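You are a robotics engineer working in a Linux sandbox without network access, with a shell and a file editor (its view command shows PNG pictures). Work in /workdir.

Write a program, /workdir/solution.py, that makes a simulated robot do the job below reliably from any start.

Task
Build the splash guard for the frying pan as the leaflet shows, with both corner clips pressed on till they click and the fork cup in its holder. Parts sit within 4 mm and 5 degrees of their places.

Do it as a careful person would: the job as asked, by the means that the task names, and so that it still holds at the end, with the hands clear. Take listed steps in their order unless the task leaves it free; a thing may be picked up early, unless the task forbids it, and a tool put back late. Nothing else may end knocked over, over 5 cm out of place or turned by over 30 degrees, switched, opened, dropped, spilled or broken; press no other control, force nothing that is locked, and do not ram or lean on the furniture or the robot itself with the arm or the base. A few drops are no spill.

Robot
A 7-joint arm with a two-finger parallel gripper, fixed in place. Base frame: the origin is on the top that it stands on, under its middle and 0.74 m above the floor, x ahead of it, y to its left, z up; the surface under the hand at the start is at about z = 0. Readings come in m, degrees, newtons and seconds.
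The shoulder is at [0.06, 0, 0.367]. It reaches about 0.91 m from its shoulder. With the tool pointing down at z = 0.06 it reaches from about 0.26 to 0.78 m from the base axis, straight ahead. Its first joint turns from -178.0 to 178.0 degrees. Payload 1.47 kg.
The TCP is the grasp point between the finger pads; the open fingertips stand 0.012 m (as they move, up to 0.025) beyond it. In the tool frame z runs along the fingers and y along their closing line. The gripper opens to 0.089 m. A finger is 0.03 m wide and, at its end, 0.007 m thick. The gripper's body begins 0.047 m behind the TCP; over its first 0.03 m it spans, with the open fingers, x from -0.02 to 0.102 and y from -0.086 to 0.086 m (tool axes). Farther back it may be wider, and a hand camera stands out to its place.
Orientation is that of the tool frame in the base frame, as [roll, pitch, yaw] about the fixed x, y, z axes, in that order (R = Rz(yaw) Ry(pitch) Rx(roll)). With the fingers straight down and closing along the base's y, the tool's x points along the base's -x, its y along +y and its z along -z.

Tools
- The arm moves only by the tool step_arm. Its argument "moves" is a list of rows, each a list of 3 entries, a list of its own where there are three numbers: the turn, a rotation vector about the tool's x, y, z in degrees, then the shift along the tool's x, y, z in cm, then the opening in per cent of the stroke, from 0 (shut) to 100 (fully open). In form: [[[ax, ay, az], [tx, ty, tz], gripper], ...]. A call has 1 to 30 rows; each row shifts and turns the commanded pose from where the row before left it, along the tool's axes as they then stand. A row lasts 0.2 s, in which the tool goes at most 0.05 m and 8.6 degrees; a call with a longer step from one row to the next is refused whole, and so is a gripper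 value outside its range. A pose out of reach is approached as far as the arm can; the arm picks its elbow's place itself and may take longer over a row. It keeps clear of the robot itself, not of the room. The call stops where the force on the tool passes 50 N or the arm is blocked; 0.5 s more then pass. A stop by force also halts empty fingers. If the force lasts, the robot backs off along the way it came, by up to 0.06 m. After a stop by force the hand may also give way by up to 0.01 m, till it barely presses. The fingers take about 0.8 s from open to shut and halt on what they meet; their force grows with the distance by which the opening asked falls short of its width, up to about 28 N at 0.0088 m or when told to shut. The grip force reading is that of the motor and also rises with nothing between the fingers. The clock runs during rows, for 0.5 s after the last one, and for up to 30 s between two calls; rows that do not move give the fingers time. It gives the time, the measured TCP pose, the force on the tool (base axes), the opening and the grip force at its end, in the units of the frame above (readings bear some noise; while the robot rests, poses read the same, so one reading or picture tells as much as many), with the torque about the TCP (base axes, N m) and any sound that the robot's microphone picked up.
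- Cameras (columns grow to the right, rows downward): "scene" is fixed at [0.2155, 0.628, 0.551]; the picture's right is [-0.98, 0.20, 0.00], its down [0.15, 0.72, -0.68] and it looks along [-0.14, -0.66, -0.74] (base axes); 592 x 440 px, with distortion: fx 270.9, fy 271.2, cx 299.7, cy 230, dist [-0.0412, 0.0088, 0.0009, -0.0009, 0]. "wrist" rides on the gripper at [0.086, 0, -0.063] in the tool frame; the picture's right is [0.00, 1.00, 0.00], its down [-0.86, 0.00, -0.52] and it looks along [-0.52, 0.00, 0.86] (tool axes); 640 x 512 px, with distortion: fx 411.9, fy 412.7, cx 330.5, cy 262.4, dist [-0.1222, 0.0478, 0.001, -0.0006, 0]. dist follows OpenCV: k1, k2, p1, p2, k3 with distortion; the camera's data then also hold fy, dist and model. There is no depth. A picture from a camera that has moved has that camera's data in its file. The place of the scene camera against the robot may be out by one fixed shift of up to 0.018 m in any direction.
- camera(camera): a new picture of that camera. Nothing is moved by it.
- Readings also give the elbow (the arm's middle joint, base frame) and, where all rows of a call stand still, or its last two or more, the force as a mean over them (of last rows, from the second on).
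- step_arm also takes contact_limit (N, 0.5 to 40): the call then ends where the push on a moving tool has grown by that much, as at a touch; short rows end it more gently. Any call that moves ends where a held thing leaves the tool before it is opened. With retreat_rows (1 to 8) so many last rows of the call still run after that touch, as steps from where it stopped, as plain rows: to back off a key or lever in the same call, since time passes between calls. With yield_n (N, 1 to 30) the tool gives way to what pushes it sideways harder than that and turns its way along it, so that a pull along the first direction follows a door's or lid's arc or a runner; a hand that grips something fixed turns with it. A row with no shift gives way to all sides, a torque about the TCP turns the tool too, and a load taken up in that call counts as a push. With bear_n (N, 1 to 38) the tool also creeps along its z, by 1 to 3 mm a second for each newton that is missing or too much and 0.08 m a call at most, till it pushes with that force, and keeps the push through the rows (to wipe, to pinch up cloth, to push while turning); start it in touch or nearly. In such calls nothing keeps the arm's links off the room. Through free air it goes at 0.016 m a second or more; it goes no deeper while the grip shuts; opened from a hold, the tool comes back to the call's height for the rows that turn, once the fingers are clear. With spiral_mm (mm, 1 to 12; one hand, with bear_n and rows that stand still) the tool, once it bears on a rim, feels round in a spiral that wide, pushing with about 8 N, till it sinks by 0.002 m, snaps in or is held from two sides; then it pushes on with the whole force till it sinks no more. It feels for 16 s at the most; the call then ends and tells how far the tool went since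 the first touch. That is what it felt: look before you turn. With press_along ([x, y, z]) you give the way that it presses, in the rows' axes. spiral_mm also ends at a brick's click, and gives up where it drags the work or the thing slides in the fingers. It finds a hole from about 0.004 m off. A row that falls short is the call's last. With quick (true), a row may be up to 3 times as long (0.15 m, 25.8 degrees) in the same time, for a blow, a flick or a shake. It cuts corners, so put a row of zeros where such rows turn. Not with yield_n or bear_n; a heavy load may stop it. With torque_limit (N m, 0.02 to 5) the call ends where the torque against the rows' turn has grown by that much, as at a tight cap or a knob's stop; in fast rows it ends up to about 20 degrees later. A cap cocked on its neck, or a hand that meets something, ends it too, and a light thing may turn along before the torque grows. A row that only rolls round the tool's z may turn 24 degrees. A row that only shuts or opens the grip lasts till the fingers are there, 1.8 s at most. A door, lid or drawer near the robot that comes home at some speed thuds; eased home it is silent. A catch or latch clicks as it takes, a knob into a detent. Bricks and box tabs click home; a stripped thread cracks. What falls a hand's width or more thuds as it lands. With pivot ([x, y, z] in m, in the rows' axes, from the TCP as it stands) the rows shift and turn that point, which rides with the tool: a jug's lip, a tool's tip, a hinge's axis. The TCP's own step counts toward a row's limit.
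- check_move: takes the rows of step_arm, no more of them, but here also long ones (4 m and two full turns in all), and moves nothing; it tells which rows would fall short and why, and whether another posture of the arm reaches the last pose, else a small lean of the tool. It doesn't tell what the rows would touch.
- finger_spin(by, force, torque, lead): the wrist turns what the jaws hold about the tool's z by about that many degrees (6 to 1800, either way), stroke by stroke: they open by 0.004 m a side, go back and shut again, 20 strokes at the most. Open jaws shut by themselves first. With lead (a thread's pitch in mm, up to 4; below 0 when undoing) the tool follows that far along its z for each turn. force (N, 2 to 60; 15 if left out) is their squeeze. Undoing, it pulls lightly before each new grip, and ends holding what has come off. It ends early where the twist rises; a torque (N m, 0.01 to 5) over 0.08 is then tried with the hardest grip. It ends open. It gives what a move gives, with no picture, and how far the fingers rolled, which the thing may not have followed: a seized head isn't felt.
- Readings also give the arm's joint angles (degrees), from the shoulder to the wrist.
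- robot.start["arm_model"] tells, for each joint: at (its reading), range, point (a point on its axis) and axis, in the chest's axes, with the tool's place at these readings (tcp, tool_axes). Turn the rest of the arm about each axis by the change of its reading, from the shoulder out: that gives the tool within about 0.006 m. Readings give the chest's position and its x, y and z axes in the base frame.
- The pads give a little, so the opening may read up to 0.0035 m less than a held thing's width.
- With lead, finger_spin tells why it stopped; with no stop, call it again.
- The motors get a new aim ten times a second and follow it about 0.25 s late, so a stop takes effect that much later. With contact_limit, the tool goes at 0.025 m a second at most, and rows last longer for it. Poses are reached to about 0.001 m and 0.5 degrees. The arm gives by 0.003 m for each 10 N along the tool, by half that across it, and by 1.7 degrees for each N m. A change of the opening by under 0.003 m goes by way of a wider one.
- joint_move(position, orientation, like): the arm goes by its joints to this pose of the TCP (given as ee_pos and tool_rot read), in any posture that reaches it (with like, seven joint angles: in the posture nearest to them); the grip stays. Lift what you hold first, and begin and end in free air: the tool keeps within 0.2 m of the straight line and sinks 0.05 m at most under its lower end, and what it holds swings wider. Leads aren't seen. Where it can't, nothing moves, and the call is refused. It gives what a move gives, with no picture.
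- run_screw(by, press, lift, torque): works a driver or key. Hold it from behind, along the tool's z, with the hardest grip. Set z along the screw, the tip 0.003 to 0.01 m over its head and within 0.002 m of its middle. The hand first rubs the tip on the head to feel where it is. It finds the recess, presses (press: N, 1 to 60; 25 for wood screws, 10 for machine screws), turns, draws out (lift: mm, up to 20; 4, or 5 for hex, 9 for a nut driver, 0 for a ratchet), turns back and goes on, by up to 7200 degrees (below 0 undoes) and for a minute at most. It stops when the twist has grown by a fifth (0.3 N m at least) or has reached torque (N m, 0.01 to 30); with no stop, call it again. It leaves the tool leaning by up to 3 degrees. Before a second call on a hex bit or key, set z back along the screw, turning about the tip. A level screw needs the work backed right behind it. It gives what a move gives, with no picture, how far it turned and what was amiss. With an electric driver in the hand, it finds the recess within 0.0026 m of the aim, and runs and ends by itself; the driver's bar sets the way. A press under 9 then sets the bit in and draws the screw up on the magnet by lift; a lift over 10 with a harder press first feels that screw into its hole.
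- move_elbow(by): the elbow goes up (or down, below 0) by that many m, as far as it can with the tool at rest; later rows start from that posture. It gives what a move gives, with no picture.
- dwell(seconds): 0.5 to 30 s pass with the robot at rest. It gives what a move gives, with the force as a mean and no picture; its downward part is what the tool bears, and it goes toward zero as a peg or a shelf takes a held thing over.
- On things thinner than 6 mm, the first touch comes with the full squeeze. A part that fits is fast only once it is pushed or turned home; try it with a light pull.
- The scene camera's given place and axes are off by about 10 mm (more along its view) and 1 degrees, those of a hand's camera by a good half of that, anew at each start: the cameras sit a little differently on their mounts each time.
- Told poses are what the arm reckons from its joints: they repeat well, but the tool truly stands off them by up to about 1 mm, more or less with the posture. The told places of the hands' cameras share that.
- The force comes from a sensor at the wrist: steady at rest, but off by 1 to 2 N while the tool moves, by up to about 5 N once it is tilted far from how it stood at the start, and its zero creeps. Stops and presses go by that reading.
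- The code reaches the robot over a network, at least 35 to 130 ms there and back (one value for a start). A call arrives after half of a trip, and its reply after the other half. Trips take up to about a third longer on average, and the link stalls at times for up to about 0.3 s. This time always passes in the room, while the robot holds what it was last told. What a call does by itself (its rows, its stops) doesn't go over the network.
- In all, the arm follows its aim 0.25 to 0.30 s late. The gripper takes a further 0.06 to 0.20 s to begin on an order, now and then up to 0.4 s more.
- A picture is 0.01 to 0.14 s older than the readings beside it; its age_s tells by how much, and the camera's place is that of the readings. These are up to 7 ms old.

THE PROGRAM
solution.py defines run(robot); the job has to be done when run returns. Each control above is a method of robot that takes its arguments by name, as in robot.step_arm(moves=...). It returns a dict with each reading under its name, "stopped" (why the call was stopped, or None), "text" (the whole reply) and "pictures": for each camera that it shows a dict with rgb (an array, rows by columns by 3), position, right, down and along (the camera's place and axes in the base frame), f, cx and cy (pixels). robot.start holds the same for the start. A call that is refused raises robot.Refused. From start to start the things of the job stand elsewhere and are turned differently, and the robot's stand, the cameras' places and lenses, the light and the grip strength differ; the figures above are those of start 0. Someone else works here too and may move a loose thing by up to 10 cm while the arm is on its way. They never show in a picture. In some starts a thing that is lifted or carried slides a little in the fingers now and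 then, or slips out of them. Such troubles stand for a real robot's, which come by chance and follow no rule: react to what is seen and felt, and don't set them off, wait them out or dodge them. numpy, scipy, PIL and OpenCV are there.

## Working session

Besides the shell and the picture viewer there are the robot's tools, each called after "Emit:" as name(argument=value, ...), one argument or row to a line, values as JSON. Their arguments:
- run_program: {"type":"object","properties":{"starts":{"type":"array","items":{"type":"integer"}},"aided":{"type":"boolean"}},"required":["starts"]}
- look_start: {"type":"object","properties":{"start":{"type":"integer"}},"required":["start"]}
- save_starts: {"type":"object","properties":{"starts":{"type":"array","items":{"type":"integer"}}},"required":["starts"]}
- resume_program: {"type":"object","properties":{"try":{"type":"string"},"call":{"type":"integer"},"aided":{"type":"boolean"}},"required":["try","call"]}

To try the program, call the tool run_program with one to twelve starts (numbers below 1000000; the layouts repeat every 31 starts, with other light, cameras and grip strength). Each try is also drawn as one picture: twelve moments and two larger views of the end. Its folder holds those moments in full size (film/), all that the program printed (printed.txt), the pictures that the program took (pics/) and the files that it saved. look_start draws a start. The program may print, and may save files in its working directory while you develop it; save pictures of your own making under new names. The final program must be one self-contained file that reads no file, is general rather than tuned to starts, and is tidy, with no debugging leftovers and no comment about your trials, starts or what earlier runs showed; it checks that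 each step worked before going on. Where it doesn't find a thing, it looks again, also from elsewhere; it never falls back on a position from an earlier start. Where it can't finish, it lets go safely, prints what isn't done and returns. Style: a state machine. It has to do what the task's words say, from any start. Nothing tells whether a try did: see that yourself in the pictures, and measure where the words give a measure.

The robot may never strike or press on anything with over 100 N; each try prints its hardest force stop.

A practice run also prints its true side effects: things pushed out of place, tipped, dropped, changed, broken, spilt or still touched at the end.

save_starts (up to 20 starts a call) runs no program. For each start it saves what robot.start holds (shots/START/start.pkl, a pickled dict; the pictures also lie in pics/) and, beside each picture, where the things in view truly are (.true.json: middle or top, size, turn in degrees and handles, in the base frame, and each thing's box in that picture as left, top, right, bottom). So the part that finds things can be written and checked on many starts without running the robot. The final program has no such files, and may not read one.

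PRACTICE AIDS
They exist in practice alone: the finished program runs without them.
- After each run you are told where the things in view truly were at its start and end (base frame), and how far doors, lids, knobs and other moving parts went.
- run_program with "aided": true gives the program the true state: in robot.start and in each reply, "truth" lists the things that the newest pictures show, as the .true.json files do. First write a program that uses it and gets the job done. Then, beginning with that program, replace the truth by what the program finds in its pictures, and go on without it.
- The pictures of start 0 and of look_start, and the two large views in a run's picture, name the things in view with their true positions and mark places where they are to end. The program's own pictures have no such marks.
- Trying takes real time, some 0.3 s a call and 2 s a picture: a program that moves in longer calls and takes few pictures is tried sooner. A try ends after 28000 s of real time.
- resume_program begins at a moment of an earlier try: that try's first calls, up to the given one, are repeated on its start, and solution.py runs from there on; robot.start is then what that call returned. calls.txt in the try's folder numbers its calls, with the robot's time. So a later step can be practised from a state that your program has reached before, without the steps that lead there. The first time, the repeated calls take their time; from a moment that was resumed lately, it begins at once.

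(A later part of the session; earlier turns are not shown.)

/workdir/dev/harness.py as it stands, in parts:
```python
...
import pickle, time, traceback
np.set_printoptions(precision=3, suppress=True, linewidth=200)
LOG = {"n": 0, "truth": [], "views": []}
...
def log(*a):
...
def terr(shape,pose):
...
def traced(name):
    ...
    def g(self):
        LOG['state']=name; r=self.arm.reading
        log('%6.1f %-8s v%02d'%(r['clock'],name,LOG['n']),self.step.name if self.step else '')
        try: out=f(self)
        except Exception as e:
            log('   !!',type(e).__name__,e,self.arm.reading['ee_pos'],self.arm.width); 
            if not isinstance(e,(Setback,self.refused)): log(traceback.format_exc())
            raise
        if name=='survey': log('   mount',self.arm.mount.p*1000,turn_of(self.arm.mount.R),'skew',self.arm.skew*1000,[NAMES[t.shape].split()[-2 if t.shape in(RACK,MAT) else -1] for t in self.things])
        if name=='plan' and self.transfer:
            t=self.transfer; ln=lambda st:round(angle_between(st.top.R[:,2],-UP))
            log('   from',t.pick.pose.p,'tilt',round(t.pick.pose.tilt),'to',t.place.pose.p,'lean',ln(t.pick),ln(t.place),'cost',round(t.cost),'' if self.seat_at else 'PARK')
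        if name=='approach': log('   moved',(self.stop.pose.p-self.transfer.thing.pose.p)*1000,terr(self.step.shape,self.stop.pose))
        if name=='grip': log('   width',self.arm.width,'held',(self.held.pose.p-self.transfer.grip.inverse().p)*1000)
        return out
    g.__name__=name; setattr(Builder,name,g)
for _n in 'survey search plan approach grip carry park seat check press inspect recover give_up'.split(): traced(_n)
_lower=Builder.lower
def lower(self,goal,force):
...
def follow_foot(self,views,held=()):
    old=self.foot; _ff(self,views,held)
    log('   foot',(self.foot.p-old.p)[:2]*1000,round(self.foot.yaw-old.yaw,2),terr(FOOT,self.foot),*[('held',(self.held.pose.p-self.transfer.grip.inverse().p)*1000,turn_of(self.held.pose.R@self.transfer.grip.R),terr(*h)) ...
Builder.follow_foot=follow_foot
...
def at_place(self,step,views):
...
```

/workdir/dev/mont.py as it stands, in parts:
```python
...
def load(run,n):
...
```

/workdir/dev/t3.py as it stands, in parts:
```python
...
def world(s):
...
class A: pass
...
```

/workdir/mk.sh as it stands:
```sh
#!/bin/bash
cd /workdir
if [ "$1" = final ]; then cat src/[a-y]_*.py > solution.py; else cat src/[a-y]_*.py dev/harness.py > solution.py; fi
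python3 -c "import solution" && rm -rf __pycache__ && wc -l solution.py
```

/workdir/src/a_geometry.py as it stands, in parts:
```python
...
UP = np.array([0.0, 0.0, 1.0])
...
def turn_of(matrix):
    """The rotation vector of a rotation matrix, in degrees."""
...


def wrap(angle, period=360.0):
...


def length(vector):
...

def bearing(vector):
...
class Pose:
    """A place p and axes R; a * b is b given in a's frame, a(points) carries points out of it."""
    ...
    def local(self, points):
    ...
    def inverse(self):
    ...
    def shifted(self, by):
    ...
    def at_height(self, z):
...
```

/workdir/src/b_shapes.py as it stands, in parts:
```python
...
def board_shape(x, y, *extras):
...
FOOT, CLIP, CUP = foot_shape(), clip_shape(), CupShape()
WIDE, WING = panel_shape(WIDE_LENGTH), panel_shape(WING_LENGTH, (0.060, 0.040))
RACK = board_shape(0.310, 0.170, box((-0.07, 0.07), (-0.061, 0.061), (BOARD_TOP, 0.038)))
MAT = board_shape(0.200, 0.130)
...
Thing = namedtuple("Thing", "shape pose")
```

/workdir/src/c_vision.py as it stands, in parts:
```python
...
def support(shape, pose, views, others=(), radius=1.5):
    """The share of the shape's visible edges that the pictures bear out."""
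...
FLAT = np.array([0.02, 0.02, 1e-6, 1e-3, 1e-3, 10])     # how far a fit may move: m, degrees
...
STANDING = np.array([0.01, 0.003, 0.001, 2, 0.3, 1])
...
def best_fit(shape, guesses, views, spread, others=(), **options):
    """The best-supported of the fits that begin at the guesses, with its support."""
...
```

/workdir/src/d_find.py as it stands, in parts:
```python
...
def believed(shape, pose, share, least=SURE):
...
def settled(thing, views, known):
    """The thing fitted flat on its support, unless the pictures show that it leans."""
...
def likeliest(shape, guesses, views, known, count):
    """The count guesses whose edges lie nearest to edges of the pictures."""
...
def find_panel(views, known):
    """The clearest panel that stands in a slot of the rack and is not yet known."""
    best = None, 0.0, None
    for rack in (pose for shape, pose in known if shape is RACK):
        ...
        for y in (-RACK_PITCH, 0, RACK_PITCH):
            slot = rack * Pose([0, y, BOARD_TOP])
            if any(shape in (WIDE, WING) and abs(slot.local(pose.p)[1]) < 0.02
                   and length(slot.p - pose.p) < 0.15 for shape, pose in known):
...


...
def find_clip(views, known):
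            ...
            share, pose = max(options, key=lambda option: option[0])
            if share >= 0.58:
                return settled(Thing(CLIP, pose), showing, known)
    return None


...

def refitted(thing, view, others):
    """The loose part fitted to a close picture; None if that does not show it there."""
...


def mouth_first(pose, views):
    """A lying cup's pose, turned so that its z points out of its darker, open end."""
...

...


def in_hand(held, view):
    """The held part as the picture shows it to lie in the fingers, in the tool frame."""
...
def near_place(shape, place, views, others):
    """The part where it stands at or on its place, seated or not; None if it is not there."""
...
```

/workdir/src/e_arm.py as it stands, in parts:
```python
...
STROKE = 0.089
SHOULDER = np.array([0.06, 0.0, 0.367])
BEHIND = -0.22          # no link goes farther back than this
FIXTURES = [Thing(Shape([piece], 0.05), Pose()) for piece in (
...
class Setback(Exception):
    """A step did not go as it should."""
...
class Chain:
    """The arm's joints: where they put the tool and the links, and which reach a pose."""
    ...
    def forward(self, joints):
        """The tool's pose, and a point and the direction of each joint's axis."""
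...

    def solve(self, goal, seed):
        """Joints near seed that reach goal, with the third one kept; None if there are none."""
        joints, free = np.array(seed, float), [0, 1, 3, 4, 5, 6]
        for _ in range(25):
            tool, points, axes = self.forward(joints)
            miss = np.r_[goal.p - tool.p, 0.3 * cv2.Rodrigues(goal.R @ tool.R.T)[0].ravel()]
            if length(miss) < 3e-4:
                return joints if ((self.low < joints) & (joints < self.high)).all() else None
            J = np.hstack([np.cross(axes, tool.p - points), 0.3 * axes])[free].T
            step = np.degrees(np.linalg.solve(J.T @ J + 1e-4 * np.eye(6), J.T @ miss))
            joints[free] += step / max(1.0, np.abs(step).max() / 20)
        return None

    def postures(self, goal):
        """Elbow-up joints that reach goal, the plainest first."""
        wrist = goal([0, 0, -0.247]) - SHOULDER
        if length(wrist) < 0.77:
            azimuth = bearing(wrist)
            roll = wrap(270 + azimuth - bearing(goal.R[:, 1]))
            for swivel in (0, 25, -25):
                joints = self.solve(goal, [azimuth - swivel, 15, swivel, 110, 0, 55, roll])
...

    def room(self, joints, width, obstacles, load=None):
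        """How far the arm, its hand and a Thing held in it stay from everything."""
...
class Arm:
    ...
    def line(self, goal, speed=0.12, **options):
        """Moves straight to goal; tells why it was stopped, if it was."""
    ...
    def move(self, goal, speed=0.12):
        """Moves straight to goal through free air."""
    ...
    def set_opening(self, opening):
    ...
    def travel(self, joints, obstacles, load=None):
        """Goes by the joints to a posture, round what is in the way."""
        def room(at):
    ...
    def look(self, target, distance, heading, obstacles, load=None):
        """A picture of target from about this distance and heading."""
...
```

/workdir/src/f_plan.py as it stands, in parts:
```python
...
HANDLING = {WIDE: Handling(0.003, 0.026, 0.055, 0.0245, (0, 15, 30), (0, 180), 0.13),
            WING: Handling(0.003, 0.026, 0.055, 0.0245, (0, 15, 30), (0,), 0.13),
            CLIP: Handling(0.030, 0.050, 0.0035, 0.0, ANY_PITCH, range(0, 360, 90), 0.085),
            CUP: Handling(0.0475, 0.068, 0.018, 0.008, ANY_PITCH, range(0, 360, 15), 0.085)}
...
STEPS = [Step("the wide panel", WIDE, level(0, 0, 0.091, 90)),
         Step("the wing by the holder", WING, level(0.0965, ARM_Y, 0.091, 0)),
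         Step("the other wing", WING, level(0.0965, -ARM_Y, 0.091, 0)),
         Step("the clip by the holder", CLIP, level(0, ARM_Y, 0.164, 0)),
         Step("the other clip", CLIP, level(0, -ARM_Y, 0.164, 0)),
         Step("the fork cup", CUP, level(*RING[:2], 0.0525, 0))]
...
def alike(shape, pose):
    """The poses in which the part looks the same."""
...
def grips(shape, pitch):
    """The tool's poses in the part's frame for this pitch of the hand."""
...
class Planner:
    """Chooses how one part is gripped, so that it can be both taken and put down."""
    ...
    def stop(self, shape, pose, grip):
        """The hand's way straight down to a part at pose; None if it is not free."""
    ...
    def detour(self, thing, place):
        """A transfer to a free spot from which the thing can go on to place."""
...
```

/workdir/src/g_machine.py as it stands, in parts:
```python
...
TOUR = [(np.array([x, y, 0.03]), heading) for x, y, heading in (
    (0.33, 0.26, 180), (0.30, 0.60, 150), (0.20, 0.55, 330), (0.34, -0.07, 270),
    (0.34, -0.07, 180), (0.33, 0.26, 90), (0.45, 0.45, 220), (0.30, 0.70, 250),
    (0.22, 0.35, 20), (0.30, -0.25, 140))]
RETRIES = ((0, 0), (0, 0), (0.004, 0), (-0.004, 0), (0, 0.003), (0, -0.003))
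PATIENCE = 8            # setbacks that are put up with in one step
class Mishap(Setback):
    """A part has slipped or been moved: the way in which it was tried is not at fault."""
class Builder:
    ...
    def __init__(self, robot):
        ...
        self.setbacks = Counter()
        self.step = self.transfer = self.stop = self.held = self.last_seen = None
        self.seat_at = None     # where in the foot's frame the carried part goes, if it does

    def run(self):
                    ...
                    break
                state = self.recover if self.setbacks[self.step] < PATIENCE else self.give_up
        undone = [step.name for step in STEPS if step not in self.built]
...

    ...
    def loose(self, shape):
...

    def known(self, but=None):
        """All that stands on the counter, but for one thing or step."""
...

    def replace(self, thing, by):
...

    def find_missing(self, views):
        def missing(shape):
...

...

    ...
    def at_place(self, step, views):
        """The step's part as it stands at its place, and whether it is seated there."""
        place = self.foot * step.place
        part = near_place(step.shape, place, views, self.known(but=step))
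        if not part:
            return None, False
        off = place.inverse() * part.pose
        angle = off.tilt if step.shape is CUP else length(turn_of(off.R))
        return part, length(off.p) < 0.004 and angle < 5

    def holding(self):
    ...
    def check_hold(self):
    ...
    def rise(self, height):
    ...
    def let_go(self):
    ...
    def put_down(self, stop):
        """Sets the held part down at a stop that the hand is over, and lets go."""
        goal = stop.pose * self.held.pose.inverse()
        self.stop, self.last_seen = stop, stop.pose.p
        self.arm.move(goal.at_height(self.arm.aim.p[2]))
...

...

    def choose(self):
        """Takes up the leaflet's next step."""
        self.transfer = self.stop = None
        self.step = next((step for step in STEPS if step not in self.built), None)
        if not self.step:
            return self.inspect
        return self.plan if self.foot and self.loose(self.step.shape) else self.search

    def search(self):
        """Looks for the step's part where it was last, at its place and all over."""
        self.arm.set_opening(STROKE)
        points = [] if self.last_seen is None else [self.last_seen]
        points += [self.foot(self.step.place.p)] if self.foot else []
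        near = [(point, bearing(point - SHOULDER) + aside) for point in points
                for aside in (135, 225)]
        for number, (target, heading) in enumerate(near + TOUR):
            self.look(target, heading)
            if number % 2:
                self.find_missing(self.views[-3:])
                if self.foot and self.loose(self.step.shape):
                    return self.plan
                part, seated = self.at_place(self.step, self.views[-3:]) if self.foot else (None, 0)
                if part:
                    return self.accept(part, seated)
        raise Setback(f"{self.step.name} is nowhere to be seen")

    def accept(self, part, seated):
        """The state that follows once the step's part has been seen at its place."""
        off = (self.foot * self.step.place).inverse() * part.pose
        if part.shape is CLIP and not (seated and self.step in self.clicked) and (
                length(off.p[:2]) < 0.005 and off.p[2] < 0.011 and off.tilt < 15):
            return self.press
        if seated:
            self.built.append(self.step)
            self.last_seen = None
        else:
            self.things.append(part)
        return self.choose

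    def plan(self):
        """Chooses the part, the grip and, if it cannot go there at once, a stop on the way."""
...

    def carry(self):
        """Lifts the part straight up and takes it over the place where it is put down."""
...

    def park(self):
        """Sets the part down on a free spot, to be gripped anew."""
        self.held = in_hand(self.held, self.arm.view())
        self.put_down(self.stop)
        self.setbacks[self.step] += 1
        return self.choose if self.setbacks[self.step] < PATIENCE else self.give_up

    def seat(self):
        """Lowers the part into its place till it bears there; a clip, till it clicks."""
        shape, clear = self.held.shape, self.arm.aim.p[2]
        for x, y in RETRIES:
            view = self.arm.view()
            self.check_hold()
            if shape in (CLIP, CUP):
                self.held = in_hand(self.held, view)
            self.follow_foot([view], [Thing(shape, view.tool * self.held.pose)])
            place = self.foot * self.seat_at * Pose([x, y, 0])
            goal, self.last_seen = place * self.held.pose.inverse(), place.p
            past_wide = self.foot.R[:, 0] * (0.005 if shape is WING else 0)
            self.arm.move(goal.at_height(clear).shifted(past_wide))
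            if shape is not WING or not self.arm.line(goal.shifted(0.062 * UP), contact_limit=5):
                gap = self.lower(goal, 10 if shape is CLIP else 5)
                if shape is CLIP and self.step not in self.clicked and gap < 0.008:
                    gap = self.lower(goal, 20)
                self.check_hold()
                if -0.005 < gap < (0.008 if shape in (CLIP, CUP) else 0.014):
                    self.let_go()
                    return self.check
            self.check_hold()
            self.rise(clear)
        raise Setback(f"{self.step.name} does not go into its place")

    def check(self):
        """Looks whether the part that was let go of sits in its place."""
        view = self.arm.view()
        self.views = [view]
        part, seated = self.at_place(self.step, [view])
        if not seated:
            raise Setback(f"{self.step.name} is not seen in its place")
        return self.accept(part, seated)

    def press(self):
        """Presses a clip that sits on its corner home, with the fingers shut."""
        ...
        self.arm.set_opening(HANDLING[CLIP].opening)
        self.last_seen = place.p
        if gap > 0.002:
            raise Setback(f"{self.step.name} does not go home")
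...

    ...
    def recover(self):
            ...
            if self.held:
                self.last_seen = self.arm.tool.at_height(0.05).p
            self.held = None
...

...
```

View /workdir/runs/011_start3/film.png

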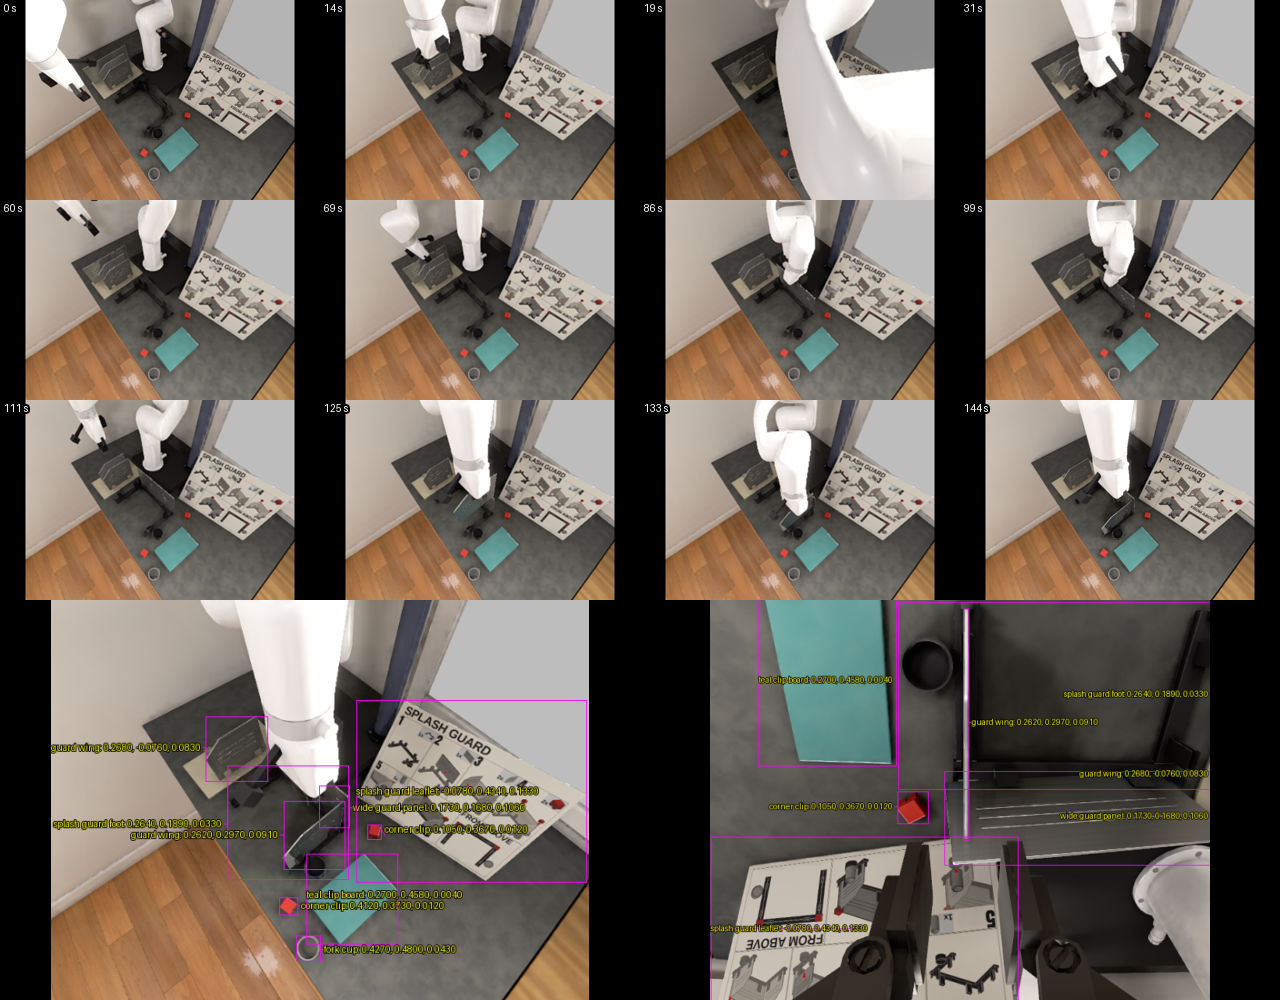

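```bash
cd /workdir; cat > dev/t4.py <<'E'
exec(open('/workdir/dev/t3.py').read().split("if __name__")[0])
s=sys.argv[1]
st=pickle.load(open(f'/workdir/shots/{s}/start.pkl','rb')); arm=A(); arm.chain=ch=Chain(st); arm.joints=np.array([40,-10,0,120,0,60,40.])
foot,K=world(s); print(foot.p,foot.yaw)
for si in (0,2,4):
  step=STEPS[si]; place=foot*step.place; print(step.name,place.p)
  obst=[k for k in K if k.shape is not step.shape]+[Thing(t.shape,foot*t.place) for t in STEPS[:si]]
  for pitch in (0,15,30,45):
    for g in grips(step.shape,pitch):
      for same in alike(step.shape,place):
        tool=same*g; out=[]
        wrist = tool([0, 0, -0.247]) - SHOULDER; az=bearing(wrist); roll = wrap(270 + az - bearing(tool.R[:, 1]))
        for sw in (0,25,-25,50,-50,75,-75):
            j=ch.solve(tool,[az - sw, 15, sw, 110, 0, 55, roll])
            if j is None: out.append('-'); continue
            r=[]
            for z in np.linspace(tool.p[2],tool.p[2]+(.19 if si<4 else .053),4):
                j=ch.solve(tool.at_height(z),j)
                if j is None: r.append(-99); break
                r.append(ch.room(j,.026,obst)*1000)
            out.append('%d:%.0f/j4=%s'%(sw,min(r),'%.0f'%j[3] if j is not None else len(r)))
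        print(' pitch',pitch,'head %.0f'%bearing(-tool.R[:,0]),' '.join(out))
E
python3 dev/t4.py 3; python3 - <<'E'
exec(open('/workdir/dev/t3.py').read().split("if __name__")[0])
for s in range(31):
    foot,K=world(s); print(s,foot.p[:2],'%.0f'%foot.yaw, 'near wing r=%.3f clip r=%.3f'%tuple(length(((foot*STEPS[i].place).p-SHOULDER)[:2]) for i in (2,4)),'rack',[ (k.pose.p[:2],round(k.pose.yaw)) for k in K if k.shape is RACK])
E
```

```text
[0.17 0.16 0.  ] 2.0
the wide panel [0.17 0.16 0.09]
 pitch 0 head 92 - - - - - 75:-99/j4=2 -
 pitch 0 head -88 - - - - - 75:-99/j4=2 -75:-99/j4=2
 pitch 15 head 92 0:30/j4=152 25:29/j4=152 -25:-99/j4=4 50:-99/j4=4 - 75:-99/j4=2 -
 pitch 15 head -88 - - - - - - -
 pitch 30 head 92 0:30/j4=144 25:30/j4=145 -25:-99/j4=3 50:-57/j4=144 - 75:-99/j4=3 -
 pitch 30 head -88 - - - - - - -
 pitch 45 head 92 0:31/j4=138 - -25:30/j4=137 - -50:-99/j4=2 - -75:-99/j4=2
 pitch 45 head -88 - - - - - - -
the other wing [0.27 0.03 0.09]
 pitch 0 head 2 - - -25:21/j4=156 - -50:-99/j4=4 - -75:-99/j4=2
 pitch 0 head -178 - 25:-86/j4=156 -25:40/j4=156 50:-99/j4=4 -50:-99/j4=4 75:-99/j4=2 -75:-99/j4=2
 pitch 15 head 2 - - -25:44/j4=147 - -50:-99/j4=4 - -75:-99/j4=2
 pitch 15 head -178 - - - - - - -
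 pitch 30 head 2 - - - - - - -75:-99/j4=3
 pitch 30 head -178 - - - - - - -
 pitch 45 head 2 - - - 50:-99/j4=2 - 75:-99/j4=2 -
 pitch 45 head -178 - - - - - - -
the other clip [0.18 0.02 0.16]
 pitch 0 head 2 - - - - - - -
 pitch 0 head 92 - - - - - - -
 pitch 0 head -178 - - - - - - -
 pitch 0 head -88 - - - - - - -
 pitch 15 head 2 - - -25:-44/j4=172 - -50:-44/j4=168 - -
 pitch 15 head 92 - - - - - - -
 pitch 15 head -178 - - - - - - -
 pitch 15 head -88 - - - - - - -
 pitch 30 head 2 - - -25:-15/j4=163 - -50:-15/j4=162 - -75:-99/j4=2
 pitch 30 head 92 - - -25:2/j4=171 - - 75:-99/j4=3 -
 pitch 30 head -178 - - - - - - -
 pitch 30 head -88 - - - - - - -
 pitch 45 head 2 - - - - -50:5/j4=153 - -75:5/j4=151
 pitch 45 head 92 0:5/j4=167 25:5/j4=167 -25:5/j4=166 50:-4/j4=168 - 75:-83/j4=165 -
 pitch 45 head -178 - - - - - - -
 pitch 45 head -88 0:-26/j4=173 25:-9/j4=171 -25:-19/j4=174 - -50:-26/j4=174 - -75:-73/j4=172
0 [0.26 0.2 ] 0 near wing r=0.301 clip r=0.208 rack [(array([ 0.38, -0.06]), 2)]
1 [0.26 0.27] -6 near wing r=0.309 clip r=0.230 rack []
2 [0.22 0.22] -10 near wing r=0.237 clip r=0.156 rack [(array([ 0.3 , -0.08]), -3)]
3 [0.17 0.16] 2 near wing r=0.215 clip r=0.120 rack [(array([ 0.27, -0.13]), 3)]
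4 [0.28 0.25] 2 near wing r=0.338 clip r=0.249 rack [(array([ 0.35, -0.03]), -5)]
5 [0.2  0.29] 1 near wing r=0.290 clip r=0.215 rack [(array([0.32, 0.02]), 3)]
6 [0.34 0.31] -175 near wing r=0.466 clip r=0.516 rack [(array([ 0.31, -0.04]), -2)]
7 [0.2  0.31] -1 near wing r=0.291 clip r=0.221 rack [(array([0.34, 0.01]), 8)]
8 [0.25 0.25] -5 near wing r=0.297 clip r=0.214 rack []
9 [0.24 0.26] -2 near wing r=0.301 clip r=0.218 rack [(array([ 0.32, -0.02]), 6)]
10 [0.21 0.3 ] 0 near wing r=0.295 clip r=0.222 rack [(array([0.32, 0.01]), -7)]
11 [0.33 0.32] -91 near wing r=0.263 clip r=0.351 rack [(array([ 0.37, -0.05]), -12)]
12 [0.22 0.24] -1 near wing r=0.269 clip r=0.184 rack [(array([ 0.32, -0.03]), 1)]
13 [0.42 0.25] 171 near wing r=0.487 clip r=0.538 rack [(array([ 0.36, -0.08]), -6)]
14 [0.41 0.23] 166 near wing r=0.480 clip r=0.525 rack [(array([ 0.33, -0.09]), 2)]
15 [0.22 0.2 ] 0 near wing r=0.270 clip r=0.179 rack [(array([ 0.32, -0.08]), -2)]
16 [0.27 0.14] 6 near wing r=0.321 clip r=0.225 rack []
17 [0.42 0.31] -178 near wing r=0.514 clip r=0.572 rack [(array([ 0.4 , -0.04]), 2)]
18 [0.3  0.14] 3 near wing r=0.345 clip r=0.248 rack []
19 [0.21 0.2 ] 0 near wing r=0.253 clip r=0.161 rack []
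20 [0.26 0.25] 0 near wing r=0.316 clip r=0.229 rack [(array([ 0.36, -0.02]), -1)]
21 [0.35 0.39] -107 near wing r=0.368 clip r=0.464 rack [(array([0.32, 0.04]), 0)]
22 [0.21 0.21] 1 near wing r=0.255 clip r=0.164 rack [(array([ 0.33, -0.08]), -7)]
23 [0.21 0.25] 0 near wing r=0.276 clip r=0.193 rack [(array([ 0.33, -0.01]), -3)]
24 [0.25 0.16] -1 near wing r=0.289 clip r=0.193 rack [(array([ 0.37, -0.14]), 6)]
25 [0.36 0.28] -168 near wing r=0.428 clip r=0.492 rack [(array([ 0.3 , -0.08]), 1)]
26 [0.35 0.31] -87 near wing r=0.261 clip r=0.339 rack [(array([ 0.39, -0.03]), -9)]
27 [0.27 0.15] -5 near wing r=0.294 clip r=0.198 rack [(array([ 0.38, -0.13]), 3)]
28 [0.25 0.24] -1 near wing r=0.304 clip r=0.216 rack [(array([ 0.36, -0.03]), -4)]
29 [0.21 0.2 ] 0 near wing r=0.255 clip r=0.164 rack [(array([ 0.33, -0.07]), -3)]
30 [0.26 0.25] 0 near wing r=0.316 clip r=0.229 rack []
```

```bash
cd /workdir; python3 - <<'E'
import re
s=open('src/e_arm.py').read()
a=s.index('    def solve(self, goal, seed):'); b=s.index('    def postures(self, goal):')
s=s[:a]+'''    def solve(self, goal, seed):
        """Joints near seed that reach goal, the third one moved least; None if there are none."""
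        joints = np.clip(seed, self.low, self.high)
        for _ in range(25):
            tool, points, axes = self.forward(joints)
            miss = np.r_[goal.p - tool.p, 0.3 * cv2.Rodrigues(goal.R @ tool.R.T)[0].ravel()]
            if length(miss) < 3e-4:
                return joints
            J = np.hstack([np.cross(axes, tool.p - points), 0.3 * axes]).T
            ease = np.array([1, 1, 0.2, 1, 1, 1, 1])
            for _ in range(2):
                step = np.degrees(ease * np.linalg.solve(J * ease @ J.T + 1e-4 * np.eye(6), miss) @ np.eye(6) @ J) if False else np.degrees(ease * (J.T @ np.linalg.solve(J * ease @ J.T + 1e-4 * np.eye(6), miss)))
                ease = ease * np.where(step > 0, joints < self.high, joints > self.low)
            joints = np.clip(joints + step / max(1.0, np.abs(step).max() / 20), self.low, self.high)
        return None

'''+s[b:]
s=s.replace("np.degrees(ease * np.linalg.solve(J * ease @ J.T + 1e-4 * np.eye(6), miss) @ np.eye(6) @ J) if False else ","")
open('src/e_arm.py','w').write(s)
E
grep -n "step = np.degrees" src/e_arm.py; python3 dev/t4.py 3
```

```text
84:                step = np.degrees(ease * (J.T @ np.linalg.solve(J * ease @ J.T + 1e-4 * np.eye(6), miss)))
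[0.17 0.16 0.  ] 2.0
the wide panel [0.17 0.16 0.09]
 pitch 0 head 92 - 25:-77/j4=155 - 50:-77/j4=155 - 75:-78/j4=155 -
 pitch 0 head -88 - 25:-77/j4=155 -25:32/j4=155 50:-77/j4=155 -50:32/j4=155 75:-78/j4=155 -75:32/j4=155
 pitch 15 head 92 0:30/j4=152 25:30/j4=152 -25:30/j4=151 50:-42/j4=151 -50:30/j4=151 75:-78/j4=149 -75:30/j4=151
 pitch 15 head -88 - - - - - - -
 pitch 30 head 92 0:30/j4=144 25:30/j4=145 -25:30/j4=144 50:-21/j4=145 -50:30/j4=144 75:-90/j4=144 -75:30/j4=144
 pitch 30 head -88 - - - - - - -
 pitch 45 head 92 0:31/j4=138 25:31/j4=138 -25:30/j4=137 50:31/j4=138 -50:30/j4=137 75:22/j4=137 -75:31/j4=137
 pitch 45 head -88 - - - - - - -
the other wing [0.27 0.03 0.09]
 pitch 0 head 2 - - -25:21/j4=156 50:21/j4=154 -50:21/j4=154 75:21/j4=154 -75:21/j4=153
 pitch 0 head -178 - 25:-49/j4=156 -25:35/j4=156 50:-89/j4=154 -50:69/j4=154 75:-70/j4=153 -75:70/j4=153
 pitch 15 head 2 0:44/j4=147 25:44/j4=147 -25:44/j4=147 50:44/j4=145 -50:44/j4=146 75:44/j4=145 -75:44/j4=144
 pitch 15 head -178 - - - - - - -
 pitch 30 head 2 0:69/j4=136 25:69/j4=136 -25:69/j4=136 50:69/j4=136 -50:69/j4=136 75:69/j4=136 -75:69/j4=136
 pitch 30 head -178 0:-79/j4=157 25:-38/j4=157 -25:-79/j4=157 50:-38/j4=157 -50:-79/j4=157 75:-38/j4=157 -75:-79/j4=157
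 pitch 45 head 2 0:71/j4=129 25:71/j4=129 -25:71/j4=129 50:70/j4=129 -50:70/j4=129 75:71/j4=129 -75:70/j4=129
 pitch 45 head -178 - - - - - - -
the other clip [0.18 0.02 0.16]
 pitch 0 head 2 - - - - - - -
 pitch 0 head 92 - - - - - - -
 pitch 0 head -178 - - - - - - -
 pitch 0 head -88 - - - - - - -
 pitch 15 head 2 0:-44/j4=172 - -25:-44/j4=172 50:-44/j4=170 -50:-44/j4=170 75:-44/j4=170 -75:-44/j4=169
 pitch 15 head 92 - - - - - - -
 pitch 15 head -178 - - - - - - -
 pitch 15 head -88 - - - - - - -
 pitch 30 head 2 0:-15/j4=163 25:-15/j4=163 -25:-15/j4=163 50:-15/j4=161 -50:-15/j4=162 75:-15/j4=161 -75:-15/j4=161
 pitch 30 head 92 0:2/j4=173 - -25:2/j4=172 50:-57/j4=173 -50:2/j4=171 75:-76/j4=173 -75:2/j4=171
 pitch 30 head -178 - - - - - - -
 pitch 30 head -88 - - - - - - -
 pitch 45 head 2 0:5/j4=153 25:5/j4=152 -25:5/j4=153 50:5/j4=153 -50:5/j4=153 75:5/j4=153 -75:5/j4=152
 pitch 45 head 92 0:5/j4=167 25:5/j4=167 -25:5/j4=166 50:-1/j4=168 -50:5/j4=166 75:-59/j4=167 -75:5/j4=166
 pitch 45 head -178 - - - - - - -
 pitch 45 head -88 0:-26/j4=173 25:-9/j4=171 -25:-20/j4=174 50:-9/j4=171 -50:-22/j4=174 75:-9/j4=171 -75:-59/j4=173
```

```bash
cd /workdir; python3 - <<'E'
s=open('src/e_arm.py').read()
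s=s.replace('''            ease = np.array([1, 1, 0.2, 1, 1, 1, 1])
            for _ in range(2):
                step = np.degrees(ease * (J.T @ np.linalg.solve(J * ease @ J.T + 1e-4 * np.eye(6), miss)))
                ease = ease * np.where(step > 0, joints < self.high, joints > self.low)
            joints = np.clip(joints + step / max(1.0, np.abs(step).max() / 20), self.low, self.high)
''','''            ease = np.array([1, 1, 0.2, 1, 1, 1, 1])
            for _ in range(2):      # the second time without the joints that are at a stop
                step = np.degrees(J * ease).T @ np.linalg.solve(J * ease @ J.T + DAMPING, miss)
                ease *= np.where(step > 0, joints < self.high, joints > self.low)
            joints = np.clip(joints + step / max(1.0, np.abs(step).max() / 20), self.low, self.high)
''')
s=s.replace("BEHIND = -0.22 ","DAMPING = 1e-4 * np.eye(6)\nBEHIND = -0.22 ")
s=s.replace("for swivel in (0, 25, -25):","for swivel in (0, -25, 25, -55, 55):")
open('src/e_arm.py','w').write(s)

s=open('src/d_find.py').read()
s=s.replace('''            if share >= 0.58:
                return settled(Thing(CLIP, pose), showing, known)
''','''            if share >= 0.58 and support(CLIP, pose, views, known) >= 0.45:
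                return settled(Thing(CLIP, pose), showing, known)
''')
a=s.index('def refitted('); b=s.index('def mouth_first(')
s=s[:a]+'''def face_on(panel, view, others):
    """The panel fitted to a picture of its face, which tells where it stands along its slot."""
    shape, pose = panel
    guesses = [pose * Pose([x, y, 0])
               for x in np.arange(-0.012, 0.013, 0.004) for y in (0, -0.003, 0.003)]
    guesses = likeliest(shape, guesses, [view], others, 4)
    spread = STANDING * [1, 1, 0.3, 1, 1, 1]
    return believed(shape, *best_fit(shape, guesses, [view], spread, others, axes=pose.R), 0.55)


def from_over(thing, view, others):
    """The loose part fitted to a close picture from over it; None if it is not there."""
    shape, pose = thing
    if shape in PANELS:
        guesses = [pose * Pose([0, y, 0]) for y in (0, -0.002, 0.002)]
        spread, radii = [1e-5, 0.002, 1e-5, 0.3, 1e-3, 0.5], (8, 5, 3, 2)
        return believed(shape, *best_fit(shape, guesses, [view], spread, others, radii=radii,
                                         axes=pose.R), 0.5)
    guesses = [pose.shifted([x, y, 0]) for x, y in
               ((0, 0), (0.004, 0), (-0.004, 0), (0, 0.004), (0, -0.004))]
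    spread = FLAT + [0, 0, 0.002, 1, 1, 0] * np.array(5 < pose.tilt % 90 < 85) + [0, 0, 0.001, 0, 0, 0]
    return believed(shape, *best_fit(shape, guesses, [view], spread, others, radii=(12, 6, 3, 2)), 0.5)


'''+s[b:]
s=s.replace("shape in (WIDE, WING)","shape in PANELS")
open('src/d_find.py','w').write(s)
s=open('src/b_shapes.py').read()
s=s.replace("RACK = board_shape(","PANELS = WIDE, WING\nRACK = board_shape(")
open('src/b_shapes.py','w').write(s)

s=open('src/g_machine.py').read()
s=s.replace("shape in (WIDE, WING)","shape in PANELS")
s=s.replace("state = self.recover if self.setbacks[self.step] < PATIENCE else self.give_up","state = self.recover if self.setbacks[self.step] <= PATIENCE else self.give_up")
s=s.replace("        return part, length(off.p) < 0.004 and angle < 5\n","        return part, length(off.p[:2]) < 0.004 and abs(off.p[2]) < 0.006 and angle < 4\n")

a=s.index('    def choose(self):'); b=s.index('    def carry(self):')
s=s[:a]+'''    def choose(self):
        """Takes up the leaflet's next step; after a setback, with a new look round."""
        self.transfer = self.stop = None
        self.step = next((step for step in STEPS if step not in self.built), None)
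        if self.setbacks[self.step] >= PATIENCE:
            return self.give_up
        if not self.step:
            return self.inspect
        return self.examine if self.ready() and not self.setbacks[self.step] else self.search

    def search(self):
        """Looks for the step's part at its place, where it was last and all over."""
        self.arm.set_opening(STROKE)
        points = [self.foot(self.step.place.p)] if self.foot else []
        points += [thing.pose.p for thing in self.loose(self.step.shape)[:1]] or self.last_seen
        near = [(point, bearing(point - SHOULDER) + aside) for point in points
                for aside in (135, 225)]
        for number, (target, heading) in enumerate(near + TOUR):
            self.look(target, heading)
            if number % 2:
                part, seated = self.at_place(self.step, self.views[-3:])
                if part:
                    return self.accept(part, seated)
                self.find_missing(self.views[-3:])
                if self.ready() and number >= len(near) - 1:
                    return self.examine
        raise Setback(f"{self.step.name} is nowhere to be seen")

    def accept(self, part, seated):
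        """The state that follows once the step's part has been seen at its place."""
        off = (self.foot * self.step.place).inverse() * part.pose
        if part.shape is CLIP and not (seated and self.step in self.clicked) and (
                length(off.p[:2]) < 0.005 and off.p[2] < 0.012 and off.tilt < 15):
            return self.press
        if seated:
            self.built.append(self.step)
            self.last_seen = []
            return self.choose
        self.setbacks[self.step] += 1
        self.things = [thing for thing in self.things if thing.shape is not part.shape] + [part]
        return self.plan if self.setbacks[self.step] < PATIENCE else self.give_up

    def examine(self):
        """Looks where a panel stands along its slot, or which end of a lying cup is open."""
        shape, first = self.loose(self.step.shape)[0]
        if shape in PANELS:
            view = self.look_across(first)
            for panel in self.loose(shape):
                self.replace(panel, face_on(panel, view, self.known(but=panel)))
        elif shape is CUP and first.tilt > 45:
            views = [self.look(first.p, bearing(first.R[:, 2]) + end, 0.36) for end in (0, 180)]
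            for cup in self.loose(CUP):
                self.replace(cup, Thing(CUP, mouth_first(cup.pose, views)))
        if not self.ready():
            raise Mishap(f"{self.step.name} is not where it was")
        return self.plan

    def plan(self):
        """Chooses the part, the grip and, if it cannot go there at once, a stop on the way."""
        place = self.foot * self.step.place
        planners = [(Planner(self.arm, self.known(but=thing), self.failed), thing)
                    for thing in self.loose(self.step.shape)]
        direct = list(filter(None, (planner.direct(thing, place) for planner, thing in planners)))
        detours = filter(None, (planner.detour(thing, place) for planner, thing in planners))
        self.transfer = min(direct or detours, key=lambda transfer: transfer.cost, default=None)
        if not self.transfer:
            raise Setback(f"there is no grip that brings {self.step.name} to its place")
        self.seat_at = self.foot.inverse() * self.transfer.place.pose if direct else None
        return self.approach

    def approach(self):
        """Goes over the part and looks whether it still stands as planned."""
        thing, grip, self.stop = self.transfer[:3]
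        how, self.last_seen = HANDLING[thing.shape], [thing.pose.p]
        self.arm.travel(self.stop.joints, self.known())
        self.arm.opening = how.opening
        hover = min((self.stop.pose * grip).p[2] + how.hover, self.stop.top.p[2])
        self.arm.move(self.stop.top.at_height(hover))
        self.stop = self.stop._replace(pose=self.sighted())
        self.transfer = self.transfer._replace(pick=self.stop)
        return self.grip

    def grip(self):
        """Goes down round the part and, if it is still there, shuts the fingers on it."""
        thing, grip = self.transfer[:2]
        goal = self.stop.pose * grip
        self.arm.line(goal, contact_limit=4)
        if thing.shape not in PANELS:
            self.sighted()
        self.replace(thing, None)
        self.views = []
        if length(self.arm.tool.p - goal.p) > 0.004:
            raise Setback("the hand met something on its way down")
        self.arm.set_opening(0)
        self.held = Thing(thing.shape, Pose(self.arm.tool.local(self.stop.pose.p) * [1, 0, 1],
                                            grip.R.T))
        if not self.holding():
            raise Setback(f"the fingers shut to {self.arm.width} m, not on {self.step.name}")
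        return self.carry

'''+s[b:]

a=s.index('    def park(self):'); b=s.index('    def press(self):')
s=s[:a]+'''    def park(self):
        """Sets the part down on a free spot, to be gripped anew."""
        self.held = in_hand(self.held, self.arm.view())
        self.put_down(self.stop)
        self.setbacks[self.step] += 1
        return self.choose

    def seat(self):
        """Lowers the part into its place till it bears there; a clip, till it clicks."""
        shape, clear = self.held.shape, self.arm.aim.p[2]
        for x, y in RETRIES[:1] if shape in PANELS else RETRIES:
            view = self.arm.view()
            self.check_hold()
            if shape not in PANELS:
                self.held = in_hand(self.held, view)
            self.follow_foot([view], [Thing(shape, view.tool * self.held.pose)])
            place = self.foot * self.seat_at * Pose([x, y, 0])
            goal, self.last_seen = place * self.held.pose.inverse(), [place.p]
            past_wide = self.foot.R[:, 0] * (0.005 if shape is WING else 0)
            self.arm.move(goal.at_height(clear).shifted(past_wide))
            if shape is not WING or not self.arm.line(goal.shifted(0.062 * UP), contact_limit=5):
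                gap = self.lower(goal, 10 if shape is CLIP else 5)
                if shape is CLIP and self.step not in self.clicked and gap < 0.008:
                    gap = self.lower(goal, 20)
                self.check_hold()
                if -0.005 < gap < (0.018 if shape in PANELS else 0.008):
                    self.let_go()
                    return self.check
            self.check_hold()
            self.rise(clear)
        raise Setback(f"{self.step.name} does not go into its place")

    def check(self):
        """Looks whether the part that was let go of sits in its place; in doubt, twice more."""
        place, self.stop = self.foot * self.step.place, None
        self.views = []
        if self.step.shape in PANELS:
            self.look_across(place)
        else:
            self.views.append(self.arm.view())
        for aside in (135, 225, None):
            part, seated = self.at_place(self.step, self.views)
            if seated or aside is None:
                break
            self.look(place.p, bearing(place.p - SHOULDER) + aside, 0.36)
        if not part:
            raise Setback(f"{self.step.name} is not seen in its place")
        return self.accept(part, seated)

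'''+s[b:]
s=s.replace("self.last_seen = place.p\n        if gap","self.last_seen = [place.p]\n        if gap")
s=s.replace("self.stop, self.last_seen = stop, stop.pose.p","self.stop, self.last_seen = stop, [stop.pose.p]")
s=s.replace("self.last_seen = self.arm.tool.at_height(0.05).p","self.last_seen = [self.arm.tool.at_height(0.05).p]")
s=s.replace("        self.step = self.transfer = self.stop = self.held = self.last_seen = None\n","        self.last_seen = []     # the point near which the step's part was last, if any\n        self.step = self.transfer = self.stop = self.held = None\n")
s=s.replace('''    def find_missing(self, views):''','''    def look_across(self, panel):
        """A picture of a panel's face, from the side that the hand turns to the least."""
        facing = bearing(-self.arm.tool.R[:, 0])
        return self.look(panel.p, facing + wrap(panel.yaw + 90 - facing, 180), 0.38)

    def sighted(self):
        """The pose of the part under the hand, if it still stands about as planned."""
        thing = self.transfer.thing
        seen = from_over(Thing(thing.shape, self.stop.pose), self.arm.view(), self.known(but=thing))
        if not seen or length(seen.pose.p - self.stop.pose.p) > 0.008:
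            self.replace(thing, None)
            self.views = []
            raise Mishap(f"{self.step.name} is not where it was")
        return seen.pose

    def find_missing(self, views):''')
s=s.replace('''    def known(self, but=None):''','''    def ready(self):
        return bool(self.foot and self.loose(self.step.shape))

    def known(self, but=None):''')
s=s.replace('''        place = self.foot * step.place
        part = near_place(step.shape, place, views, self.known(but=step))
        if not part:
            return None, False
        off = place.inverse() * part.pose
''','''        part = self.foot and near_place(step.shape, self.foot * step.place, views,
                                        self.known(but=step))
        if not part:
            return None, False
        off = (self.foot * step.place).inverse() * part.pose
''')
open('src/g_machine.py','w').write(s)

s=open('dev/harness.py').read()
s=s.replace("'survey search plan","'survey search examine plan")
s=s.replace("        if name=='approach': log('   moved',(self.stop.pose.p-self.transfer.thing.pose.p)*1000,terr(self.step.shape,self.stop.pose))\n","")
s+='''_fo=from_over
def from_over(thing,view,others):
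    t=_fo(thing,view,others)
    log('   over',view.name,*((((t.pose.p-thing.pose.p)*1000).round(1),'%.2f'%support(*t,[view],others),terr(*t)) if t else ('NONE',terr(*thing)))); return t
_fc=face_on
def face_on(thing,view,others):
    t=_fc(thing,view,others)
    log('   face',view.name,*((((t.pose.p-thing.pose.p)*1000).round(1),'%.2f'%support(*t,[view],others),terr(*t)) if t else ('NONE',terr(*thing)))); return t
'''
s=s.replace("*[('held',(self.held.pose.p-self.transfer.grip.inverse().p)*1000,turn_of(self.held.pose.R@self.transfer.grip.R),terr(*h)) for h in held])","*['| held %s %s %s'%(((self.held.pose.p-self.transfer.grip.inverse().p)*1000).round(1),turn_of(self.held.pose.R@self.transfer.grip.R).round(1),terr(*h)) for h in held])")
s=s.replace("np.set_printoptions(precision=3,","np.set_printoptions(legacy='1.25',precision=3,")
open('dev/harness.py','w').write(s)
E
./mk.sh; time python3 dev/t3.py 3 2 19 14
```

```text
1555 solution.py
3 c53(15,15)r11 0s | c32(0,0)r11 0s | c49(0,0)r11 0s | c19(0,0)r11 0s | c77(15,15)r11 1s | c6(0,0)r21 0s
2 c29(0,0)r11 0s | c19(0,0)r11 0s | c22(0,0)r11 0s | c26(0,0)r21 1s | c63(15,15)r12 1s | c4(0,0)r21 0s
19 c22(0,0)r11 0s | c20(0,0)r11 0s | c19(0,0)r11 0s | c21(0,0)r11 1s | c63(15,15)r11 1s | c4(0,0)r11 0s
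14 c19(0,0)r11 0s | c23(0,0)r11 0s | c11(0,0)r11 0s | c21(0,0)r11 0s | c24(0,0)r11 0s | c134(30,60)r12 0s
real	0m8.556s
user	0m8.647s
sys	0m0.060s
```

Emit:
run_program(
  starts=[3,0,14,27,20,2],
  aided=true,
)

```text
start 3: the program ran to its end; ended at 394 s after 219 calls; force stops 0; side effects: none; picture: runs/012_start3/film.png
truly, at the start (base frame, m): splash guard foot middle [0.264, 0.189, 0.033], turned 92.0 degrees; wide guard panel middle [0.274, -0.183, 0.083], turned 3.0 degrees; guard wing middle [0.271, -0.128, 0.083], turned -177.0 degrees; guard wing middle [0.269, -0.073, 0.083], turned -177.0 degrees; fork cup middle [0.427, 0.48, 0.043], turned 38.0 degrees; corner clip middle [0.105, 0.367, 0.012], turned -148.0 degrees; corner clip middle [0.412, 0.373, 0.012], turned 107.0 degrees; slotted panel board middle [0.271, -0.131, 0.019], turned 93.0 degrees
truly, at the end (base frame, m): splash guard foot middle [0.264, 0.189, 0.033], turned 92.0 degrees; wide guard panel middle [0.173, 0.157, 0.091], turned 92.0 degrees; guard wing middle [0.265, 0.297, 0.091], turned -178.0 degrees; guard wing middle [0.275, 0.027, 0.091], turned -178.0 degrees; fork cup middle [0.301, 0.341, 0.053], turned 31.0 degrees; corner clip middle [0.168, 0.292, 0.164], turned -177.0 degrees; corner clip middle [0.179, 0.022, 0.164], turned 93.0 degrees
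carry: the wide panel has slipped out of the fingers
approach: the wide panel is not where it was
grip: the other clip is not where it was
The splash guard is built.

start 0: the program ran to its end; ended at 273 s after 151 calls; force stops 0; side effects: none; picture: runs/012_start0/film.png
truly, at the start (base frame, m): splash guard foot middle [0.35, 0.228, 0.033], turned 90.0 degrees; wide guard panel middle [0.383, -0.115, 0.083], turned 2.0 degrees; guard wing middle [0.38, -0.06, 0.083], turned -178.0 degrees; guard wing middle [0.378, -0.005, 0.083], turned -178.0 degrees; fork cup middle [0.514, 0.417, 0.043], turned -136.0 degrees; corner clip middle [0.425, 0.476, 0.02], turned 83.0 degrees; corner clip middle [0.219, 0.468, 0.012], turned -19.0 degrees; slotted panel board middle [0.381, -0.063, 0.019], turned 92.0 degrees
truly, at the end (base frame, m): splash guard foot middle [0.35, 0.228, 0.033], turned 90.0 degrees; wide guard panel middle [0.258, 0.202, 0.091], turned 90.0 degrees; guard wing middle [0.355, 0.066, 0.091], turned 180.0 degrees; guard wing middle [0.355, 0.336, 0.091], turned 180.0 degrees; fork cup middle [0.393, 0.381, 0.053], turned -151.0 degrees; corner clip middle [0.257, 0.067, 0.164], turned 90.0 degrees; corner clip middle [0.258, 0.337, 0.164], turned 0.0 degrees
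The splash guard is built.

start 14: the program ran to its end; ended at 316 s after 183 calls; force stops 0; side effects: none; picture: runs/012_start14/film.png
truly, at the start (base frame, m): splash guard foot middle [0.31, 0.227, 0.033], turned -104.0 degrees; wide guard panel middle [0.329, -0.139, 0.083], turned 2.0 degrees; guard wing middle [0.327, -0.084, 0.083], turned -178.0 degrees; guard wing middle [0.325, -0.029, 0.083], turned -178.0 degrees; fork cup middle [0.161, 0.548, 0.024], turned -90.0 degrees; corner clip middle [0.375, 0.476, 0.02], turned 83.0 degrees; corner clip middle [0.471, 0.564, 0.012], turned -28.0 degrees; splash guard leaflet middle [-0.037, 0.473, 0.133], turned 73.0 degrees; teal clip board middle [0.32, 0.508, 0.004], turned 90.0 degrees
truly, at the end (base frame, m): splash guard foot middle [0.31, 0.227, 0.033], turned -104.0 degrees; wide guard panel middle [0.406, 0.232, 0.091], turned 76.0 degrees; guard wing middle [0.345, 0.386, 0.091], turned -14.0 degrees; guard wing middle [0.281, 0.123, 0.091], turned -14.0 degrees; fork cup middle [0.232, 0.091, 0.053], turned -77.0 degrees; corner clip middle [0.374, 0.101, 0.164], turned -14.0 degrees; corner clip middle [0.438, 0.363, 0.164], turned -14.0 degrees
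grip: the clip by the holder is not where it was
The splash guard is built.

start 27: the program ran to its end; ended at 413 s after 231 calls; force stops 0; side effects: none; picture: runs/012_start27/film.png
truly, at the start (base frame, m): splash guard foot middle [0.364, 0.169, 0.033], turned 85.0 degrees; wide guard panel middle [0.378, -0.181, 0.083], turned 3.0 degrees; guard wing middle [0.375, -0.126, 0.083], turned -177.0 degrees; guard wing middle [0.373, -0.071, 0.083], turned -177.0 degrees; fork cup middle [0.22, 0.5, 0.024], turned 87.0 degrees; corner clip middle [0.529, 0.231, 0.012], turned 37.0 degrees; corner clip middle [0.423, 0.563, 0.012], turned 43.0 degrees; slotted panel board middle [0.375, -0.129, 0.019], turned 93.0 degrees
truly, at the end (base frame, m): splash guard foot middle [0.364, 0.169, 0.033], turned 85.0 degrees; wide guard panel middle [0.27, 0.15, 0.091], turned 85.0 degrees; guard wing middle [0.356, 0.007, 0.091], turned 175.0 degrees; guard wing middle [0.378, 0.276, 0.091], turned 175.0 degrees; fork cup middle [0.419, 0.318, 0.053], turned -136.0 degrees; corner clip middle [0.259, 0.015, 0.164], turned 85.0 degrees; corner clip middle [0.282, 0.284, 0.164], turned 85.0 degrees
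grip: the clip by the holder is not where it was
grip: the clip by the holder is not where it was
approach: the fork cup is not where it was
The splash guard is built.

start 20: the program ran to its end; ended at 308 s after 174 calls; force stops 0; side effects: none; picture: runs/012_start20/film.png
truly, at the start (base frame, m): splash guard foot middle [0.35, 0.278, 0.033], turned 90.0 degrees; wide guard panel middle [0.363, -0.075, 0.083], turned -1.0 degrees; guard wing middle [0.364, -0.02, 0.083], turned 179.0 degrees; guard wing middle [0.366, 0.035, 0.083], turned 179.0 degrees; fork cup middle [0.245, 0.56, 0.046], turned 19.0 degrees; corner clip middle [0.499, 0.194, 0.012], turned 5.0 degrees; corner clip middle [0.269, 0.724, 0.012], turned -71.0 degrees; splash guard leaflet middle [0.002, 0.515, 0.133], turned 79.0 degrees; teal clip board middle [0.375, 0.555, 0.004], turned 97.0 degrees
truly, at the end (base frame, m): splash guard foot middle [0.35, 0.278, 0.033], turned 90.0 degrees; wide guard panel middle [0.259, 0.251, 0.091], turned 90.0 degrees; guard wing middle [0.355, 0.116, 0.091], turned 180.0 degrees; guard wing middle [0.355, 0.386, 0.091], turned -180.0 degrees; fork cup middle [0.393, 0.431, 0.053], turned -13.0 degrees; corner clip middle [0.26, 0.386, 0.164], turned 0.0 degrees; corner clip middle [0.26, 0.116, 0.164], turned 0.0 degrees
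grip: the fork cup is not where it was
The splash guard is built.

start 2: the program ran to its end; ended at 283 s after 154 calls; force stops 0; side effects: none; picture: runs/012_start2/film.png
truly, at the start (base frame, m): splash guard foot middle [0.312, 0.227, 0.033], turned 80.0 degrees; wide guard panel middle [0.299, -0.129, 0.083], turned -3.0 degrees; guard wing middle [0.301, -0.074, 0.083], turned 177.0 degrees; guard wing middle [0.304, -0.019, 0.083], turned 177.0 degrees; fork cup middle [0.192, 0.587, 0.043], turned -41.0 degrees; corner clip middle [0.34, 0.632, 0.012], turned -160.0 degrees; corner clip middle [0.43, 0.669, 0.012], turned 155.0 degrees; teal clip board middle [0.337, 0.516, 0.004], turned 91.0 degrees
truly, at the end (base frame, m): splash guard foot middle [0.312, 0.227, 0.033], turned 80.0 degrees; wide guard panel middle [0.217, 0.215, 0.091], turned 81.0 degrees; guard wing middle [0.29, 0.066, 0.091], turned 170.0 degrees; guard wing middle [0.335, 0.332, 0.091], turned 170.0 degrees; fork cup middle [0.38, 0.369, 0.053], turned -95.0 degrees; corner clip middle [0.239, 0.348, 0.164], turned 170.0 degrees; corner clip middle [0.195, 0.082, 0.164], turned -100.0 degrees
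The splash guard is built.
```

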